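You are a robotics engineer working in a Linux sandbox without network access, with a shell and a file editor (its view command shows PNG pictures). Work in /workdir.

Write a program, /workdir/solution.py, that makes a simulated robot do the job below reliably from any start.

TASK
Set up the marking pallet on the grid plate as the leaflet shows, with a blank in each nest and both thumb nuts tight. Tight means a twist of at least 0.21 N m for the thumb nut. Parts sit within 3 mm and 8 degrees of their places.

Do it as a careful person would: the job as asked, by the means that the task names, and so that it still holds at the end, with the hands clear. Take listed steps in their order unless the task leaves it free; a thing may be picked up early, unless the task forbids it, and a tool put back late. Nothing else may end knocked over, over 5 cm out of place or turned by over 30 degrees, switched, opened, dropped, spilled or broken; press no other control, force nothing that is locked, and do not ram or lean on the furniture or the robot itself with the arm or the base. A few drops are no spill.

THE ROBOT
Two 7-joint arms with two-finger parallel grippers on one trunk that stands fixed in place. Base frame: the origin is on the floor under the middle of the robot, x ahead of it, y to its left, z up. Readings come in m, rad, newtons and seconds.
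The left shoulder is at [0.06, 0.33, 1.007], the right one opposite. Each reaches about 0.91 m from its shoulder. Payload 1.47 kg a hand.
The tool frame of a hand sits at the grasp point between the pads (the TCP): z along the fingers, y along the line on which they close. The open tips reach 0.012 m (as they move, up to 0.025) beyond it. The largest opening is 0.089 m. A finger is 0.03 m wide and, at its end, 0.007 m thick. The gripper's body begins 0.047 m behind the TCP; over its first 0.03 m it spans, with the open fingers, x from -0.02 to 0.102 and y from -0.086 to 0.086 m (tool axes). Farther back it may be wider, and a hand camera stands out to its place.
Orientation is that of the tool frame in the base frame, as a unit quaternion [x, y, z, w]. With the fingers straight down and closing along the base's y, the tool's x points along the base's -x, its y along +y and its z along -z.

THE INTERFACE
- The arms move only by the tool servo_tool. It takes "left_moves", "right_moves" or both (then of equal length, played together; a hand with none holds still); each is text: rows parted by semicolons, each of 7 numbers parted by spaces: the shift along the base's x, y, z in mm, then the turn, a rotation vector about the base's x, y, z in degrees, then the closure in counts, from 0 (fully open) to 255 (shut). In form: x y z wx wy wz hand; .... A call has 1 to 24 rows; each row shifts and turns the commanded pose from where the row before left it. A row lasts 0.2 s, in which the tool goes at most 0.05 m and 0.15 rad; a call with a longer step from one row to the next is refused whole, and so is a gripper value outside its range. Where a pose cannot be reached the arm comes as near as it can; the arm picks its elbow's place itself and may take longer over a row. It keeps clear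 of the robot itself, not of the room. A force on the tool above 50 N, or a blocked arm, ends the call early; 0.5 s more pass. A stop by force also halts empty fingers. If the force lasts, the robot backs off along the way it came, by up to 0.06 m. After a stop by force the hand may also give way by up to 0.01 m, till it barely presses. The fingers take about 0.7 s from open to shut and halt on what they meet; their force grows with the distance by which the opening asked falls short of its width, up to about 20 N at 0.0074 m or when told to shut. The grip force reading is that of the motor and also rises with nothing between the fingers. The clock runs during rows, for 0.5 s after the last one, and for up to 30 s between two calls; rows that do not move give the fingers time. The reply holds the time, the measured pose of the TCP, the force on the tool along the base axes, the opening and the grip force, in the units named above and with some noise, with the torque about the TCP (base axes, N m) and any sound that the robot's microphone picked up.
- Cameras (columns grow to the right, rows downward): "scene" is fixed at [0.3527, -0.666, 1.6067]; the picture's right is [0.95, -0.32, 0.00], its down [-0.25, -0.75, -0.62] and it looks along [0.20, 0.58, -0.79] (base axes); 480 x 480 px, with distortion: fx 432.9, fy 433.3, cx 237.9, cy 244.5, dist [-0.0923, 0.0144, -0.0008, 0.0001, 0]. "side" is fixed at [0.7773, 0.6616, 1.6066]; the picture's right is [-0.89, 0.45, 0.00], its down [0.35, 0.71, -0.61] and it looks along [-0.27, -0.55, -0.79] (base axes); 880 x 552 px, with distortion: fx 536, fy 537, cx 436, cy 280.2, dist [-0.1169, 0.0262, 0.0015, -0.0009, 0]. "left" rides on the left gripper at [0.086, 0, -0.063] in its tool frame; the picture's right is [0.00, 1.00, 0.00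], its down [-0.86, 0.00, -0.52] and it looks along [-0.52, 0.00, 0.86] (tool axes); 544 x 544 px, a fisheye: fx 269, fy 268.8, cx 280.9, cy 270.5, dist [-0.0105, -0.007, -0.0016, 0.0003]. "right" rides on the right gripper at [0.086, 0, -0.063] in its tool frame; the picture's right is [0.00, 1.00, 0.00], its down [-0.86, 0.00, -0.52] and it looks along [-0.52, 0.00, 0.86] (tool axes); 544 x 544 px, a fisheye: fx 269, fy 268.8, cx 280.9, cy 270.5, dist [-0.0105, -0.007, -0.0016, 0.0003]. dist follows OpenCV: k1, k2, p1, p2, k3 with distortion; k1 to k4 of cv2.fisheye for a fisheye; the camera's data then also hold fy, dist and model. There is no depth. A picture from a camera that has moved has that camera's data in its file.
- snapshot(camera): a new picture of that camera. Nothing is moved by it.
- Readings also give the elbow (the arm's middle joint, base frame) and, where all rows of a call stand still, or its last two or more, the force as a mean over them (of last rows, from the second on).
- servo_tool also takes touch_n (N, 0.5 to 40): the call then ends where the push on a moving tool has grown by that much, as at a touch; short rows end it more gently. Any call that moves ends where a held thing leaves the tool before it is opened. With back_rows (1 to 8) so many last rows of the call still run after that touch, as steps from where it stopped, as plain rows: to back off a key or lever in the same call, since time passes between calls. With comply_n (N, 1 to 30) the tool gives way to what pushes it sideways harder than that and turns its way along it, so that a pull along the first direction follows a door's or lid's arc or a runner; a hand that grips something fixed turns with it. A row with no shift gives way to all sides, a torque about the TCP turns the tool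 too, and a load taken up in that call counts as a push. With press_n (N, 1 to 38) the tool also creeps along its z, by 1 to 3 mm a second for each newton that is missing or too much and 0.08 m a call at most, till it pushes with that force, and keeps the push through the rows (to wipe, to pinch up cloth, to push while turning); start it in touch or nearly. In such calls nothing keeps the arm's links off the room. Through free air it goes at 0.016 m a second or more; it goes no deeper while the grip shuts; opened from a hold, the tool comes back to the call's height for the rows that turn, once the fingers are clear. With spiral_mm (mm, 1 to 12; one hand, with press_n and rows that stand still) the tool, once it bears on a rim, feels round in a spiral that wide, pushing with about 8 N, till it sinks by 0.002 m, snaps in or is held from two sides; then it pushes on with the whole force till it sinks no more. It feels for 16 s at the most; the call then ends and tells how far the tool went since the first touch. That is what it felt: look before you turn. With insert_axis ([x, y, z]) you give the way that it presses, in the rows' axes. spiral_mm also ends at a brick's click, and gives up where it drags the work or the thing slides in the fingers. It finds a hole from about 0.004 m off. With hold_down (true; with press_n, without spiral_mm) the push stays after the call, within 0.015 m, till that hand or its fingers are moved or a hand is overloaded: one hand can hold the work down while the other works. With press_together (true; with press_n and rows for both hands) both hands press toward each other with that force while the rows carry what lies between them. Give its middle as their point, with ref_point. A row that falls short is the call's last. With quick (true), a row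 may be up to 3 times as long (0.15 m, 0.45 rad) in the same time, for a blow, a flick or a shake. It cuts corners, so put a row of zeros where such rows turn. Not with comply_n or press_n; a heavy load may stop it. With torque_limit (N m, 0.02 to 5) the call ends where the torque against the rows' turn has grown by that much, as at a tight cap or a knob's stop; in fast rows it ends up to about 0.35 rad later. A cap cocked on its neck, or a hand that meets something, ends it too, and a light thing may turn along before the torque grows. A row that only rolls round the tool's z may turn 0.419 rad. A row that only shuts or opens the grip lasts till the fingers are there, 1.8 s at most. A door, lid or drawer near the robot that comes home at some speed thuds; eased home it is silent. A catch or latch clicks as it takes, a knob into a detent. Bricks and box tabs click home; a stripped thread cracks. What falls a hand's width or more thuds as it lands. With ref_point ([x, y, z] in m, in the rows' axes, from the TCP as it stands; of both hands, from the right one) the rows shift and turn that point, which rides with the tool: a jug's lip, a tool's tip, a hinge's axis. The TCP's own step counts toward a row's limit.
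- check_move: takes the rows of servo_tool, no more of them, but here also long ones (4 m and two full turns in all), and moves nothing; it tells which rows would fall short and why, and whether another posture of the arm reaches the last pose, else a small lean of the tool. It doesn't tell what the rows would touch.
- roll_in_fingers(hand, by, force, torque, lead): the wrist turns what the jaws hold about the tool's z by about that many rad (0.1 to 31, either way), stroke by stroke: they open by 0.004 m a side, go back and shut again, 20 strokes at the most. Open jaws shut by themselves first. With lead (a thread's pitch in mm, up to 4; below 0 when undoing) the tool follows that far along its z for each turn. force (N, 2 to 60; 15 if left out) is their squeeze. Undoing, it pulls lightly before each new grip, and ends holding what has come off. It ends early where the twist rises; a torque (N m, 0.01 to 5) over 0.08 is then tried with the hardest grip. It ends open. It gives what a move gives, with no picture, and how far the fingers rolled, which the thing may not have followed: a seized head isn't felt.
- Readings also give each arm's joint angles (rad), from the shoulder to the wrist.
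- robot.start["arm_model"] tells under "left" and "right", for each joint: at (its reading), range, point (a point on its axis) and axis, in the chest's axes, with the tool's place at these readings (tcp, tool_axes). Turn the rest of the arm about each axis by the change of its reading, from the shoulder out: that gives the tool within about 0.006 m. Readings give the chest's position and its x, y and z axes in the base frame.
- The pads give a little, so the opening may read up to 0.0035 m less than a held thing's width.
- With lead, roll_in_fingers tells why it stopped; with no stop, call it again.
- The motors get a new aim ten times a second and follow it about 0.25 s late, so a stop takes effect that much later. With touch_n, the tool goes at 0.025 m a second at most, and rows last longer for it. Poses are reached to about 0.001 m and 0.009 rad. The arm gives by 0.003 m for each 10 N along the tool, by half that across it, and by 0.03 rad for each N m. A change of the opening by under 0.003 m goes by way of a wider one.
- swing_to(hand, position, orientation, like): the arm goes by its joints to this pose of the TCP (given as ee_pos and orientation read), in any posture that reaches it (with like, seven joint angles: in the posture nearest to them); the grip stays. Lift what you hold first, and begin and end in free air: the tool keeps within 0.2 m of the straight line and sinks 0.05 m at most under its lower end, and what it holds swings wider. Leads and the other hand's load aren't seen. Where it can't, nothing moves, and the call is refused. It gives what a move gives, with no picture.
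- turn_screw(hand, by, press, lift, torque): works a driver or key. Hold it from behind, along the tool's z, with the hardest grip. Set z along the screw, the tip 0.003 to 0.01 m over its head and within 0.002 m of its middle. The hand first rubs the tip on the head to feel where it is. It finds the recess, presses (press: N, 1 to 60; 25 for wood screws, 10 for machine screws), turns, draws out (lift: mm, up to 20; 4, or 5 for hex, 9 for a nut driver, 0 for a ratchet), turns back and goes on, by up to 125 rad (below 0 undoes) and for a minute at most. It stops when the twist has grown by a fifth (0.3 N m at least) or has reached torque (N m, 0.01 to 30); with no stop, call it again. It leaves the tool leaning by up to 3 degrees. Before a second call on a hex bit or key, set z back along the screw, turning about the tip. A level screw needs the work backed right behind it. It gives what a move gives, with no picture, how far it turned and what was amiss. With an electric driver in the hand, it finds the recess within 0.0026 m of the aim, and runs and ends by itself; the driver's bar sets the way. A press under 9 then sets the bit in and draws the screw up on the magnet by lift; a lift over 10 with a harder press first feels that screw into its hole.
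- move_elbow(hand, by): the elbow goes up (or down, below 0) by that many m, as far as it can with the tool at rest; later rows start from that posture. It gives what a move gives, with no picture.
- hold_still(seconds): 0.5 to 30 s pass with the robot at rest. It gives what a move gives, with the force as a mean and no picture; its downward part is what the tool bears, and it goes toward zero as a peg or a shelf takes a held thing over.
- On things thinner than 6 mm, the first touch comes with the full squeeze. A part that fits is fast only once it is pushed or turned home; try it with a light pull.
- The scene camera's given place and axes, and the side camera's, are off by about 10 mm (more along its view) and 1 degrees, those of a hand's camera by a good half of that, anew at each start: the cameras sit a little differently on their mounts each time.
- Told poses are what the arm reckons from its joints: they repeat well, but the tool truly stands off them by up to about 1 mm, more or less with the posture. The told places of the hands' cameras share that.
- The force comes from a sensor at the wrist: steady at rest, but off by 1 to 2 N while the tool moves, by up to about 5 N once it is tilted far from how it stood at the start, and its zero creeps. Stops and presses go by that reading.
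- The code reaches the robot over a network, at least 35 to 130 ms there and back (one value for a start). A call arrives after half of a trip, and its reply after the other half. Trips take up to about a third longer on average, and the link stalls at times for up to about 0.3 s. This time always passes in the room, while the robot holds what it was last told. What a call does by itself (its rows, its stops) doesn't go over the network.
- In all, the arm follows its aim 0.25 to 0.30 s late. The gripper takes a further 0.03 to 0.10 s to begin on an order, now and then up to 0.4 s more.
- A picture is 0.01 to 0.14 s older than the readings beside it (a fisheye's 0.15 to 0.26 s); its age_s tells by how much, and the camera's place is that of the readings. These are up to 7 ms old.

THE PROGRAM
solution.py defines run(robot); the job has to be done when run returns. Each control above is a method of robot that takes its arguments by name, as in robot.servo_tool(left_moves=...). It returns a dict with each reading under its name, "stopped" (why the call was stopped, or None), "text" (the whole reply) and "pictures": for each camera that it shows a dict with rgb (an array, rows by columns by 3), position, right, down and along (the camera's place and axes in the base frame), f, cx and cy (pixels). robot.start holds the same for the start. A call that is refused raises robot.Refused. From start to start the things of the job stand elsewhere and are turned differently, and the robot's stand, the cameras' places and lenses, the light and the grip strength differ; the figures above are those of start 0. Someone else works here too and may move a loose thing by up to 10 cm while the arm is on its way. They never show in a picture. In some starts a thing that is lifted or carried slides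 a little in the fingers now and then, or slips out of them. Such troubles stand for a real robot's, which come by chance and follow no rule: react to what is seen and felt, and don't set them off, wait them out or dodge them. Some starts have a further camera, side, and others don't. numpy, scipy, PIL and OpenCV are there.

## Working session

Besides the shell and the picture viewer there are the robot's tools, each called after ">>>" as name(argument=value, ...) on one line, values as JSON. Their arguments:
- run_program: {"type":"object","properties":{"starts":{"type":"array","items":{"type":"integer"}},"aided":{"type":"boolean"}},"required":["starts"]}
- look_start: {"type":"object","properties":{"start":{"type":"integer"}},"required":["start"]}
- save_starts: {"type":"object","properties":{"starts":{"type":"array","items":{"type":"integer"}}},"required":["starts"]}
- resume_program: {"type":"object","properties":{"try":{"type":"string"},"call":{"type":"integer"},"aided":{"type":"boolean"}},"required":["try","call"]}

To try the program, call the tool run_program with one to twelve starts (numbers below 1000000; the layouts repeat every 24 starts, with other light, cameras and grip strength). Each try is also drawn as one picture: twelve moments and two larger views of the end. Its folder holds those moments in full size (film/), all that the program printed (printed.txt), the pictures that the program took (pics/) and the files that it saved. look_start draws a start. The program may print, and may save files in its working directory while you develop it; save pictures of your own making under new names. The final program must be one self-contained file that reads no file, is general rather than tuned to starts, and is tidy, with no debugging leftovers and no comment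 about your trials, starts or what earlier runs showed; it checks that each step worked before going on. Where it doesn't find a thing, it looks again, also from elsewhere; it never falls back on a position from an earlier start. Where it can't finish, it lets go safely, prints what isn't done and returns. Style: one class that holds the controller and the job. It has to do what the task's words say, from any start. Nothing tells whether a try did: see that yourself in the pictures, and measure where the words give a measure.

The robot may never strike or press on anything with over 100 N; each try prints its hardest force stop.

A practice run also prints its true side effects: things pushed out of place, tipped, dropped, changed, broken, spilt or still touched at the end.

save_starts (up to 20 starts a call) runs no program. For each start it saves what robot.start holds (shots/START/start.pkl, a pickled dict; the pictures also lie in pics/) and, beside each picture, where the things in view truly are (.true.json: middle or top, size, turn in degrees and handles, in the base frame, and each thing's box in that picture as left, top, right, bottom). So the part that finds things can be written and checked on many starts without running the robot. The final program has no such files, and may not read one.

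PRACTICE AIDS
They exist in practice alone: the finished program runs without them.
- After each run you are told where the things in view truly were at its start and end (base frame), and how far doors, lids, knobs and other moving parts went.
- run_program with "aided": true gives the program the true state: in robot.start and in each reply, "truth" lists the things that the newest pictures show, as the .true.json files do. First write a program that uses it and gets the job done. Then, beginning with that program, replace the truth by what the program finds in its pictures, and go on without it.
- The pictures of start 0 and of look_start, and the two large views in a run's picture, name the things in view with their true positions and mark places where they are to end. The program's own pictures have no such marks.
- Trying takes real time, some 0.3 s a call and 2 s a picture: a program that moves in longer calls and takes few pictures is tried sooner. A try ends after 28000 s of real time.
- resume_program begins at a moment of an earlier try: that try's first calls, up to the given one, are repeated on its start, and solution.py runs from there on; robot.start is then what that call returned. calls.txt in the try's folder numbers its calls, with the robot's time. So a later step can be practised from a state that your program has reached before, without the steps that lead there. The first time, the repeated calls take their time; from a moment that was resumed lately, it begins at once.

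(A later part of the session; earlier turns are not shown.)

View /workdir/v/a.png

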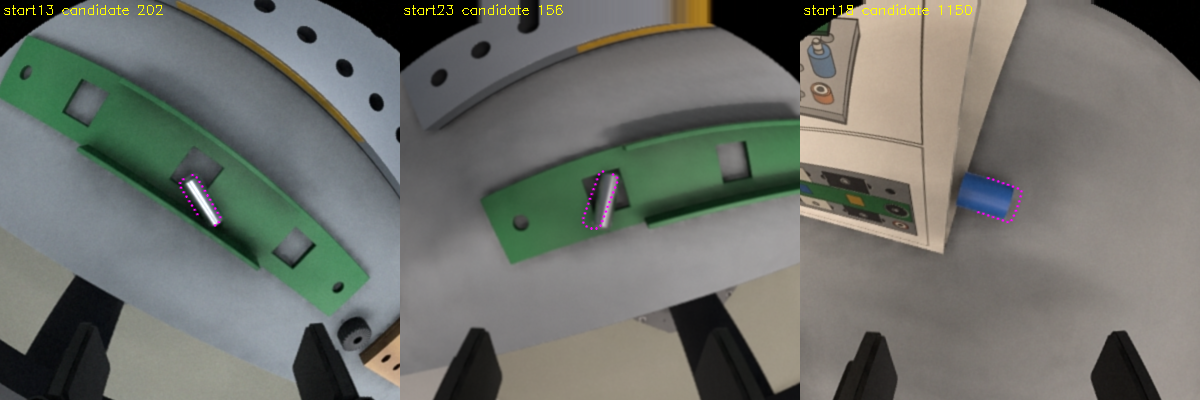

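```bash
cd /workdir; wc -l src/*; cat build.py; cat x/full.py; cat src/a_head.py src/b_const.py src/class.py
```

```text
   128 src/a_head.py
   143 src/b_const.py
   172 src/c_vision.py
    20 src/class.py
    27 src/d_hand.py
    70 src/e_plate.py
   291 src/f_search.py
    91 src/g_room.py
   239 src/g_s_plan.py
   165 src/h_motion.py
   220 src/i_survey.py
   172 src/j_work.py
    91 src/k_nut.py
    56 src/l_job.py
    49 src/rec.py
  1934 total
import sys,glob
r=lambda n:open(f'/workdir/src/{n}.py').read()
parts=sorted(f.split('/')[-1][:-3] for f in glob.glob('/workdir/src/[c-q]_*.py'))
s=r('a_head')+r('b_const').rstrip('\n')+'\n\n\n'+r('class')+''.join(r(p) for p in parts).rstrip('\n')+'\n'
if len(sys.argv)>1: s+=r('rec')+open(sys.argv[1]).read()
else: s=''.join(l for l in s.splitlines(True) if not l.rstrip().endswith('# dev')).replace('#final ','')+'\n\ndef run(robot):\n    PalletJob(robot).run()\n'
open('/workdir/solution.py','w').write(s); compile(s,'solution.py','exec'); print(len(s.split('\n')),'lines')


def run(robot):
    dev_run(robot)
"""Set up the marking pallet on the grid plate as its leaflet shows.

Lengths are in metres and angles in radians.  Poses are 4x4 matrices.  A part's frame has its
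origin in the middle of its foot and z up.  The plate's frame has its origin in the middle of its
top, x to the right and y to the back as seen from the side with the yellow stripe.
"""
from itertools import product
from types import SimpleNamespace as Record

import cv2
import numpy as np
from scipy import ndimage
from scipy.optimize import least_squares
from scipy.spatial import ConvexHull
from scipy.spatial.transform import Rotation

MM = 0.001
DEG = np.pi / 180
UP = np.array([0.0, 0.0, 1.0])
FIXED_POINT = 4096
HANDS = ("right", "left")
SIDE = {"right": -1, "left": 1}


def pose(position=(0, 0, 0), yaw=0.0, turn=None):
    """A pose from a position and either a yaw or a rotation vector."""
    result = np.eye(4)
    result[:3, :3] = Rotation.from_rotvec(UP * yaw if turn is None else turn).as_matrix()
    result[:3, 3] = position
    return result


def tool_pose(position, yaw, tilt):
    """The hand's pose with its camera toward yaw and its fingers leaning that way by tilt."""
    out = np.array([np.cos(yaw), np.sin(yaw), 0.0])
    x, z = out * np.cos(tilt) + UP * np.sin(tilt), out * np.sin(tilt) - UP * np.cos(tilt)
    result = pose(position)
    result[:3, :3] = np.column_stack([x, np.cross(z, x), z])
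    return result


def apply(transform, points):
    return np.asarray(points) @ transform[:3, :3].T + transform[:3, 3]


def inverse(transform):
    return np.linalg.inv(transform)


def yaw_of(transform):
    return np.arctan2(transform[1, 0] - transform[0, 1], transform[0, 0] + transform[1, 1])


def between(first, second, share):
    """The pose at some share of the way from one pose to another."""
    result = pose(turn=share * Rotation.from_matrix(second[:3, :3] @ first[:3, :3].T).as_rotvec()) @ first
    result[:3, 3] = first[:3, 3] + share * (second - first)[:3, 3]
    return result


def heading(tool):
    """The level direction in which a hand's camera stands out."""
    return np.arctan2(tool[..., 0, 1], -tool[..., 1, 1])


def wrap(angle, period=2 * np.pi):
    return (angle + period / 2) % period - period / 2


def norm(vectors):
    return np.linalg.norm(vectors, axis=-1)


def pack(image):
    """An image in fixed point, which halves its size."""
    return np.int16(image * FIXED_POINT)


def unpack(image):
    return image / np.float32(FIXED_POINT) if image.dtype == np.int16 else image


def ring(diameter, z, at=(0, 0), sides=32):
    """The corners of a level regular polygon, from millimetres."""
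    angles = (np.arange(sides) + 0.5) * 2 * np.pi / sides
    return MM * np.column_stack([at[0] + diameter / 2 * np.cos(angles),
                                 at[1] + diameter / 2 * np.sin(angles), np.full(sides, z)])


def rectangle(length, width, z, at=(0, 0)):
    """The corners of a level rectangle, from millimetres."""
    return MM * np.array([(at[0] + i * length / 2, at[1] + j * width / 2, z)
                          for i, j in ((1, 1), (-1, 1), (-1, -1), (1, -1))])


def solid(*outlines):
    """The convex body round some outlines: its corners and its faces' planes."""
    corners = np.array(list(dict.fromkeys(map(tuple, np.vstack(outlines)))))
    planes = ConvexHull(corners).equations
    _, distinct = np.unique(planes.round(5), axis=0, return_index=True)
    middle = (corners.min(0) + corners.max(0)) / 2
    return Record(corners=corners, planes=planes[distinct], middle=middle, radius=norm(corners - middle).max())


def cylinder(diameter, low, high, bevel=0.0, at=(0, 0), sides=32):
    narrow = diameter - 2 * bevel
    return solid(ring(narrow, low, at, sides), ring(diameter, low + bevel, at, sides),
                 ring(diameter, high - bevel, at, sides), ring(narrow, high, at, sides))


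def box(length, width, low, high, at=(0, 0), bevel=0.0):
    narrow = length - 2 * bevel, width - 2 * bevel
    return solid(rectangle(*narrow, low, at), rectangle(length, width, low + bevel, at),
                 rectangle(length, width, high - bevel, at), rectangle(*narrow, high, at))


def skin(body, spacing):
    """A convex body's corners and points about so far apart on the lines between them."""
    corners = body.corners
    points = [corners]
    for share in np.linspace(0, 0.5, int(norm(np.ptp(corners, axis=0)) / spacing / 2) + 2)[1:]:
        mixed = (corners[:, None] * share + corners * (1 - share)).reshape(-1, 3)
        points.append(mixed[(mixed @ body.planes[:, :3].T + body.planes[:, 3]).max(1) > -1e-6])
    points = np.vstack(points)
    _, distinct = np.unique(np.round(points / spacing), axis=0, return_index=True)
    return points[np.union1d(distinct, np.arange(len(corners)))]


def kind(solids, marks=(), period=0.0, colour=None, grips=(), two_sided=True, falls=(), leans=(), merit=0.35):
    """A sort of part.

    solids and marks give its look.  period is its symmetry about z, 0 if it is round.  colour
    bounds its brightness, red over green and green over blue, as logarithms against the bench.
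    Each grip is a frame with x along the jaws' line, the width, and the half length (y) and the
    ends (z) of the face that they hold.  A two-sided part is the same upside down.  falls are the other ways
    it may lie on the flat and leans those on uneven ground, each a tilt about x after a spin about
    z in degrees.  merit is the likeness that a find must have.
    """
    def attitudes(angles):
        return [pose(turn=(tilt * DEG, 0, 0)) @ pose(yaw=spin * DEG) for tilt, spin in angles]

    corners = np.vstack([body.corners for body in solids])
    height, radius = corners[:, 2].max(), norm(corners[:, :2]).max()
    return Record(solids=solids, marks=marks, period=period, colour=colour, grips=grips, two_sided=two_sided,
                  attitudes=attitudes([(0, 0), *falls]), leans=attitudes(leans), merit=merit, corners=corners,
                  skin=np.vstack([skin(body, max(4 * MM, radius / 14)) for body in solids]),
                  height=height, radius=radius, middle=UP * height / 2)


def side_grip(direction, width, half, low, high):
    return pose(yaw=direction * DEG), width, half, low, high


def end_grip(height, half):
    """The grip on the top and the foot of a part that lies on its side."""
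    return pose(UP * height * MM / 2, turn=(0, np.pi / 2, 0)), height, half, -half, half


def round_part(solids, marks, colour, grips, merit=0.35):
    return kind(solids, marks, 0.0, colour, grips, True, [(90, 0)], product((22, 45, 68), [0]), merit)


def nest(pocket, colour):
    return kind([box(50, 104, 0, 14)], [ring(11, 14, (0, -40)), ring(11, 14, (0, 40)), pocket], np.pi, colour,
                [side_grip(0, 50, 52, 0, 14), end_grip(14, 24)], False, [(90, 0), (90, 90)],
                [*product((12, 25), (0, 45, 90, 135)), (40, 90), (55, 90), (70, 90)], 0.45)


# The hand camera's nominal place in the tool frame; its columns are right, down and along.
CAMERA_MOUNT = np.array([[0, -0.85608, -0.51683, 0.0862], [1, 0, 0, 0],
                         [0, -0.51683, 0.85608, -0.0632], [0, 0, 0, 1]])
BENCH = 0.74
PLATE_TOP = BENCH + 0.020
HOLES = [(25 * i, 40 * j) for i in range(-5, 6) for j in (-1, 0, 1) if j or abs(i) < 5]
STUDS = [(-125, 0), (125, 0)]

GREY = ((-1.1, 3), (-0.12, 0.12), (-0.15, 0.12))
DARK = ((-4, -0.5), (-0.1, 0.12), (-0.15, 0.12))
WHITE = ((0.1, 2), (-0.03, 0.07), (-0.04, 0.07))
BEIGE = ((-1, 1), (0.04, 0.16), (0.08, 0.3))
RED = ((-3, 1), (0.55, 3), (-0.25, 0.15))
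ORANGE = ((-3, 1), (0.28, 1.0), (0.15, 1.0))
YELLOW = ((-3, 1), (0.08, 0.38), (0.42, 2))
GREEN = ((-3, 1), (-1.5, -0.18), (0.12, 1))
BLUE = ((-3, 1), (-2, -0.2), (-2, -0.22))
KINDS = {
    "plate": kind([box(290, 124, -16, 0)] + [cylinder(8, 0, 41, 1, at, 12) for at in STUDS],
                  [ring(10.4, 0, at, 16) for at in HOLES], np.pi),
    "leaflet": kind([solid(rectangle(0, 420, 0), rectangle(0, 420, 0, (150, 0)), rectangle(0, 420, 275, (150, 0)))]),
    "pin": round_part([cylinder(10, 0, 30, 1.5, sides=24)], [ring(7, 30)], GREY,
                      [side_grip(0, 10, 0, 1.5, 28.5), end_grip(30, 3)], 0.21),
    "spacer": round_part([cylinder(20, 0, 27.5)], [ring(9, 27.5)], BLUE, [side_grip(0, 20, 0, 0, 27), end_grip(27.5, 7)]),
    "target": kind([cylinder(20, 13, 27, 0.7), cylinder(10, 0, 13, 1.0)], [ring(15, 27), ring(6, 27)], 0.0, ORANGE,
                   [side_grip(0, 20, 0, 14, 26), end_grip(27, 3)], False, [(90, 0), (68, 0), (180, 0)],
                   product((22, 45, 115, 145), [0])),
    "nut": round_part([cylinder(28, 0, 14, 1.0)], [ring(8, 14)], DARK, [side_grip(0, 27.5, 2, 1, 13), end_grip(14, 9)]),
    "round nest": nest(ring(37, 14), BEIGE),
    "oblong nest": nest(rectangle(29, 45, 14), WHITE),
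    "hexagon nest": nest(ring(38.1, 14, sides=6), DARK),
    "round blank": round_part([cylinder(36, 0, 20, 0.7)], [], RED, [side_grip(0, 36, 0, 1, 19), end_grip(20, 12)]),
    "oblong blank": kind([box(28, 44, 0, 20, bevel=0.7)], [], np.pi, BLUE,
                         [side_grip(0, 28, 21, 1, 19), side_grip(90, 44, 13, 1, 19), end_grip(20, 13)],
                         True, [(90, 0), (90, 90)], product((22, 45, 68), (0, 45, 90, 135)), 0.45),
    "hexagon blank": kind([cylinder(36.95, 0, 20, 0.7, sides=6)], [], np.pi / 3, YELLOW,
                          [side_grip(0, 32, 9, 1, 19), side_grip(90, 37, 0, 1, 19), end_grip(20, 12)], True, [(90, 90)],
                          product((22, 45, 68), (0, 90)), 0.42),
    "mask": kind([box(284, 44, 0, 6)] + [box(120, 3, 6, 18, (0, y)) for y in (-20.5, 20.5)],
                 [ring(9, 6, at) for at in STUDS] + [rectangle(20, 22, 6, (x, 0)) for x in (-75, 0, 75)], np.pi,
                 GREEN, [side_grip(90, 44, 60, 0, 18)], False, [], [(6, 90), (12, 0), (25, 0)], 0.45),
}

IMAGE_CIRCLE = 284
FAINT_EDGE = 0.025
EDGE_NOISE = 0.8
FEWEST_HOLES = 16
# The change in a pixel's tints that is plain to see, and what counts for it where it can't be told.
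PLAIN_CHANGE, UNSURE = 0.12, 0.3
WIDE_REACH, NEAR_REACH = (8, 6, 4, 3, 2, 1.5), (4, 3, 2, 1.5)
# The part of the bench that the job takes up: x from, x to, y from, y to.
WORK_AREA = (0.2, 1.0, -0.62, 0.72)

# The arm: shoulder to wrist at full stretch (less a margin), and the wrist's place behind the TCP.
STRETCH = 0.645
WRIST_BACK, WRIST_ASIDE = 0.2468, 0.076
FULL_OPENING = 0.0889
FARTHEST_LOOK = 0.5

# Height maps have cells of 1 mm.  A margin is its width in cells, its height and the cost of entering it.
MAP_CORNER, MAP_SIZE = np.array([0.1, -0.8]), (1000, 1600)
MAP_SPOTS = np.mgrid[0:MAP_SIZE[0]:4, 0:MAP_SIZE[1]:4].reshape(2, -1).T * MM + MAP_CORNER + 1.5 * MM
MARGINS = ((1, 1.5 * MM, np.inf), (3, 2.5 * MM, 1.5), (6, 4.5 * MM, 0.5), (12, 8 * MM, 0.2))
BENCH_COLOUR = ((-0.7, 0.35), (-0.07, 0.07), (-0.08, 0.08))
CLUTTER_LEVELS = (0.002, 0.012, 0.022, 0.034, 0.05, 0.07, 0.095, 0.12)

TILTS = (0, 10, -10, 20, -20, 28, -28, 35, -35, 42, 49, 55, 62)
SKEWS = (10, -10, 20, -20, 30, -30)
# How much wider than a part the fingers open, in the order of preference.
PICK_GAPS, FALLEN_GAPS, SKEW_GAPS = (0.016, 0.010, 0.006), (0.024, 0.016, 0.010, 0.006), (0.036,)
RELEASE_GAPS = (0.007, 0.004)
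# Weights on a pose's entries: two poses are alike if they differ by under 1.
NEARNESS = np.tile([2.5, 2.5, 2.5, 30], 3)

# The leaflet's steps in their order: the kind, its place on the plate in mm, and how deep it goes in.
STEPS = ([("pin", (x, y, -14), 14) for x in (-75, 0, 75) for y in (-40, 40)]
         + [("spacer", (x, 0, 0), 41) for x in (-125, 125)]
         + [("target", (-125, 40, -13), 13), ("target", (125, -40, -13), 13)]
         + [(shape + " nest", (x, 0, 0), 16) for shape, x in (("round", -75), ("oblong", 0), ("hexagon", 75))]
         + [(shape + " blank", (x, 0, 7), 7) for shape, x in (("round", -75), ("oblong", 0), ("hexagon", 75))]
         + [("mask", (0, 0, 27.5), 13.5)] + [("nut", (x, 0, 34.5), 7) for x in (-125, 125)])
SEARCH_ORDER = ("mask", "round nest", "oblong nest", "hexagon nest", "round blank", "oblong blank", "hexagon blank",
                "target", "spacer", "nut", "pin")
# Where the hands look from at first: x, y, z and the tilt in degrees.
SURVEY_POSES = {hand: ((0.46, inner, 0.91, 8), (0.66, inner, 0.89, 38), (0.68, outer, 0.89, 38), (0.48, outer, 0.91, 8))
                for hand, inner, outer in (("right", -0.10, -0.36), ("left", 0.16, 0.44))}
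SEARCH_SPOTS = np.mgrid[0.32:0.9:0.18, -0.45:0.6:0.2].reshape(2, -1).T
LINE_OF_SIGHT = np.array([-0.27, 0, 1])
PARKING = (0.42, 0.56, 0.98)
PLAIN_POSTURE = [0.85, -0.4, -0.8, 2.2, -0.3, 1.1, 0.2]
MOST_ROWS = 24
TRAVEL_ASIDE, TRAVEL_ABOVE = 20, 0.012
GRIP_TOLERANCE = 0.0058
PRESS = 10
# How far the arm gives to a push across the tool, per newton.
GIVE = 0.15 * MM
# Where a part tries for its seat in turn: along and across the fingers.
PECKS = 1.3 * MM * np.array([(0, 0, 0), (1, 0, 0), (-1, 0, 0), (0, 1, 0), (0, -1, 0), (2, 0, 0), (-2, 0, 0)])
SEAT_TOLERANCE = 0.002
THREAD_PITCH, NUT_RUN = 1.25 * MM, 7 * MM
NUT_TURNING, MOST_TURNING = 41, 100
SNUG, JUST_TIGHT, TIGHT = 0.08, 0.235, 0.28
MOST_ATTEMPTS = 24
class PalletJob:
    """Finds the parts with the hand cameras and builds the pallet with both arms.

    A step that goes wrong raises RuntimeError; the part is then looked for or gripped anew.
    """

    def __init__(self, robot):
        self.robot = robot
        self.now = robot.start
        chest, axes = np.array(self.now["chest position"]), np.array(self.now["chest axes"])
        self.shoulder = {hand: chest + self.now["arm_model"][hand]["point"][0] @ axes for hand in HANDS}
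        self.mount = {hand: CAMERA_MOUNT for hand in HANDS}
        self.closure = {hand: 0 for hand in HANDS}
        self.refused = {hand: [] for hand in HANDS}
        self.hand_shapes = {}
        self.busy = None
        self.load = None
        self.plate = self.leaflet = self.bench = None
        self.parts, self.first_places, self.first_views, self.new_views = [], [], [], []
        self.clutter = np.full(MAP_SIZE, BENCH, np.float32)
```

```bash
cd /workdir; cat src/l_job.py src/j_work.py
```

```text
    # ------------------------------------------------------------------ the job

    def install(self, part):
        """Get one part into its seat, from whatever state each attempt leaves it in."""
        for _ in range(MOST_ATTEMPTS):
            self.new_views = []
            try:
                if not self.load and part.pose is None:
                    self.find_again(part)
                if not self.load and not part.seated:
                    self.pick(part)
                if self.load:
                    self.set_down() if self.load.stage else self.put_in()
            except (RuntimeError, self.robot.Refused) as trouble:
                print(f"{part.kind}: {trouble}.")
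            if part.seated:
                return
        raise LookupError("too many attempts failed")

    def withdraw(self):
        """Set down whatever is held and take the hand away."""
        for action in (lambda: self.load and self.set_down(), lambda: self.busy and self.park(self.busy)):
            try:
                action()
            except Exception as trouble:
                print(f"While withdrawing: {trouble}.")

    def allot_seats(self):
        """Give each of the leaflet's places the nearest part of its kind, and put the parts in that order."""
        spare, self.parts = self.parts, []
        for name, place, depth in STEPS:
            target = apply(self.plate.pose, MM * np.array(place))
            distances = [np.inf if part.kind != name else 9 if part.pose is None else norm(part.pose[:3, 3] - target)
                         for part in spare]
            part = spare.pop(int(np.argmin(distances)))
            part.seat, part.travel = pose(MM * np.array(place)), depth * MM
            self.parts.append(part)

    def run(self):
        try:
            if not self.parts:  # dev
              self.survey()  # dev
              self.allot_seats()  # dev
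            #final self.survey()
            #final self.allot_seats()
            for part in self.parts:
                if part.seated: continue  # dev
                self.checkpoint()  # dev
                self.install(part)
        except Exception as trouble:
            import traceback; print(traceback.format_exc()[-600:])  # dev
            print(f"Giving up: {trouble}.")
        self.withdraw()
        undone = [part.kind for part in self.parts if not part.seated] if self.parts else ["everything"]
        print("Not done: " + ", ".join(undone) if undone else "The pallet is set up and both thumb nuts are tight.")

    # ------------------------------------------------------------------ handling one part

    def shove(self, part):
        """Push a part that can't be gripped to where it can."""
        move, hover = self.plan_shove(part), pose(UP * self.hover(part))
        hand, (first, last), middle = move.hand, move.ends, apply(part.pose, KINDS[part.kind].middle)
        self.note("SHOVE", part.kind, hand, "tilt/twist", self.stance(hand, first)[:2:-1] / DEG, "cost", round(move.cost, 1), first[:3, 3] / MM, last[:3, 3] / MM)  # dev
        self.set_opening(hand, 0.0)
        self.travel(hand, hover @ first, [first, last])
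        self.refused[hand].append(hover @ first)
        if not self.follow(hand, [first], step=0.005, still=1, touch_n=6):
            self.follow(hand, [last], step=0.005, touch_n=6)
        self.note("  shoved", (self.tool(hand) - first)[:3, 3] / MM, self.now["stopped"])  # dev
        self.lose(part, middle + (self.tool(hand) - first)[:3, 3], middle)
        part.handled, part.misses = True, []
        self.rise(hand, self.hover(part))

    def pick(self, part):
        """Hover over a part, look at it, grip it and lift it; it stays if the look calls for a new plan."""
        middle = apply(part.pose, KINDS[part.kind].middle)
        move = self.plan(part) if sum(self.apart(part, place) < 0 for place in part.misses) < 3 else None
        if move is None:
            self.shove(part)
            return
        hand, end, hover = move.hand, move.ends[0], self.hover(part)
        self.note("PICK", part.kind, hand, "tilt/twist", self.stance(hand, end.tool)[:2:-1] / DEG, "roll", round(end.tool[2, 1], 2), "cost", round(move.cost, 1), "gap", end.gap, "stage" * bool(move.stage), "at", part.pose[:3, 3] / MM)  # dev
        self.set_opening(hand, move.width + end.gap)
        self.travel(hand, pose(UP * hover) @ end.tool, [end.tool])
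        view, expected = self.snapshot(hand), part.pose
        if not self.relocate(part, view):
            part.misses += [middle] * bool(part.trail)
            self.lose(part, middle)
            raise RuntimeError("it is not where it was")
        tool = part.pose @ inverse(expected) @ end.tool
        if norm((tool - end.tool)[:3, 3]) > 6 * MM or tool[:3, 2] @ end.tool[:3, 2] < 0.9:
            return
        felt = self.follow(hand, [pose(UP * (hover - 0.004)) @ tool, tool], step=0.005, still=2, touch_n=7)
        if felt and self.tool(hand)[2, 3] > tool[2, 3] + 2 * MM:
            self.rise(hand, hover)
            self.refused[hand].append(pose(UP * hover) @ end.tool)
            part.misses.append(middle)
            if part.trail:
                self.lose(part, middle)
            raise RuntimeError("the fingers met something on the way down")
        if norm((self.tool(hand) - tool)[:3, 3]) > MM:
            self.follow(hand, [tool], still=2)
        opening, miss = self.move_fingers(hand, 0.0), (inverse(self.tool(hand)) @ tool)[:3, 3]
        self.note("  shut", round(opening / MM, 1), "miss", miss / MM, "grip", self.now[hand + "_grip_force"])  # dev
        if not -GRIP_TOLERANCE < opening - move.width < 2 * MM:
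            self.move_fingers(hand, max(opening, move.width) + end.gap)
            self.rise(hand, hover)
            part.misses.append(middle)
            self.lose(part, middle)
            raise RuntimeError("the fingers did not close on it")
        self.load = Record(part=part, hand=hand, held=pose(miss * (1, 0, 1)) @ move.held, width=move.width,
                           stage=move.stage, origin=part.pose[:3, 3], misses=0)
        part.pose, part.handled = None, True
        self.rise(hand, hover)

    def carry(self, end):
        """Bring the load over the best of an end's poses; gives that choice, or None."""
        load = self.load
        grip = Record(held=load.held[None], width=np.array([load.width]), cost=np.zeros(1))
        move = self.choose(load.hand, grip, [end], self.room()) if len(end.poses) else None
        if move is None:
            return None
        self.travel(load.hand, pose(UP * self.hover(load.part)) @ move.ends[0].tool, [move.ends[0].tool])
        return move.ends[0]

    def let_go(self, gap):
        load, self.load = self.load, None
        self.move_fingers(load.hand, load.width + gap)
        self.rise(load.hand, self.hover(load.part) + 0.005)

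    def set_down(self):
        """Put the load on a free spot of the bench, to be gripped anew."""
        load, part, shape = self.load, self.load.part, KINDS[self.load.part.kind]
        near = self.tool(load.hand)[:3, 3]
        end = (self.carry(self.bench_end(part, near, load.stage or shape.attitudes[:1]))
               or self.carry(self.bench_end(part, near, shape.attitudes)))
        if end is None:
            raise LookupError("there is no place to set it down")
        landing = pose(UP * (BENCH - apply(end.pose, shape.corners)[:, 2].min()))
        self.follow(load.hand, [pose(UP * 0.015) @ end.tool], step=0.02, still=1)
        self.follow(load.hand, [pose(UP * -0.005) @ landing @ end.tool], step=0.003, touch_n=3)
        self.note("  down", end.pose[:3, 3] / MM, round(end.pose[2, 2], 1), landing[2, 3].round(3), (self.tool(load.hand) - end.tool)[:3, 3] / MM)  # dev
        part.pose, part.staged, part.tumbled = landing @ end.pose, True, False
        self.let_go(end.gap)
        if abs(part.pose[2, 2]) < 0.9 and not shape.period:
            self.lose(part, part.pose[:3, 3])

    def inspect_load(self, view):
        """The load's pose in the tool frame as the camera has it, or None if it has slid in the fingers."""
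        load, part, shape = self.load, self.load.part, KINDS[self.load.part.kind]
        place = view.tool @ load.held
        found = self.fit([view], part.kind, place, [2 * MM, MM, 0, 0, 0.015, 0.01 * bool(shape.period)], (), WIDE_REACH[1:],
                         pose(yaw=heading(view.tool))[:3, :3], inverse(load.held)[:3, 3])
        foot = UP * shape.height * (place[2, 2] < 0)
        offset = (apply(found.pose, foot) - apply(place, foot)) * (1, 1, 0)
        self.note("  held", found.change[[0, 1, 4, 5]] / MM, "foot", offset[:2] / MM, "support", round(found.support, 2), found.count, "merit", round(self.likeness([view], load.part.kind, found.pose)[0], 2), view=view, kind=load.part.kind, place=found.pose, nominal=place)  # dev
        if norm(offset) < 2.5 * MM:
            seen = pose(place[:3, 3] + offset, np.clip(found.change[5], -0.015, 0.015)) @ pose(-place[:3, 3]) @ place
            return inverse(view.tool) @ seen
        if part.regripped:
            return load.held
        part.regripped = True
        return None

    def aim(self, view, seat):
        """The tool's pose that has the load in its seat, by one view of both; None if the load has slid."""
        load = self.load
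        held = self.inspect_load(view)
        carried = Record(kind=load.part.kind, pose=view.tool @ load.held)
        goal = self.relocate_plate(view, [carried]) @ seat
        for nest in self.parts:
            if nest.seated and nest.kind == load.part.kind.replace("blank", "nest") != load.part.kind:
                found = self.fit([view], nest.kind, goal @ inverse(seat) @ nest.seat, [0.5 * MM, 0.5 * MM, 0, 0, 0, 0.01],
                                 self.things(self.plate, nest) + [carried], NEAR_REACH[1:])
                self.note("  nest", found.change[[0, 1, 5]] / MM, "support", round(found.support, 2), found.count, view=view, kind=nest.kind, place=found.pose)  # dev
                goal = found.pose @ inverse(nest.seat) @ seat
        return None if held is None else goal @ inverse(held)

    def touch_down(self, hand, goal, depth, force):
        """Lower the load by feel, at its goal and then at places round it; gives each aim and how high it stays."""
        for offset in apply(pose(yaw=heading(goal)), PECKS):
            aim = pose(offset) @ goal
            self.follow(hand, [pose(UP * (depth + 0.006)) @ aim], step=0.02, still=2)
            self.follow(hand, [pose(UP * -0.004) @ aim], step=force * 0.6 * MM, touch_n=force)
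            self.note("  touch", offset[:2] / MM, (self.tool(hand) - aim)[:3, 3] / MM)  # dev
            yield aim, self.tool(hand)[2, 3] - goal[2, 3]
            self.rise(hand, max(goal[2, 3] + depth - self.tool(hand)[2, 3], 0) + 0.01)

    def press_home(self, hand, goal, depth):
        """Find the way into the load's seat and press it down there; False if it stays on a rim."""
        for _, left in self.touch_down(hand, goal, depth, 6):
            if left > depth - 1.2 * MM:
                continue
            for _ in range(8):
                self.follow(hand, [], still=4, press_n=PRESS, insert_axis=[0, 0, -1])
                before, left = left, self.tool(hand)[2, 3] - goal[2, 3]
                self.note("  press", round(before / MM, 1), (self.tool(hand) - goal)[:3, 3] / MM, "F", np.array(self.now[hand + "_wrist_force"]))  # dev
                stalled = left < SEAT_TOLERANCE or before - left < 0.7 * MM
                if stalled and self.upward_force(hand) > 0.5 * PRESS or left < -SEAT_TOLERANCE:
                    break
            if left < min(depth / 2, depth - 4 * MM):
                return True
        return False

    def put_in(self):
        """Bring the load to its seat, put it in and look whether it sits there."""
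        load, part, hand = self.load, self.load.part, self.load.hand
        end = self.carry(self.seat_end(part))
        if end:
            seat = inverse(self.plate.pose) @ end.pose
            self.note("PUT", part.kind, "tilt/twist", self.stance(hand, end.tool)[:2:-1] / DEG, "gap", end.gap, "joints", np.array(self.now[hand + "_joint angles"]))  # dev
            goal = self.aim(self.snapshot(hand), seat)
        if not end or goal is None:
            load.stage = KINDS[part.kind].attitudes[:1]
            raise RuntimeError("it has to be gripped anew")
        if not (self.screw_on(goal) if part.kind == "nut" else self.press_home(hand, goal, part.travel)):
            self.rise(hand, max(goal[2, 3] + self.hover(part) - self.tool(hand)[2, 3], 0.015))
            load.misses += 1
            if load.misses > 1:
                load.stage = KINDS[part.kind].attitudes[:1]
            raise RuntimeError("it did not go in")
        self.let_go(end.gap)
        if not (part.kind == "nut" or self.seems_seated(part, self.snapshot(hand))
                or any(self.seems_seated(part, view) for view in self.look_around(end.pose[:2, 3]))):
            self.lose(part, end.pose[:3, 3])
            raise RuntimeError("it is not seen in its seat")
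        self.record_seated(part)
```

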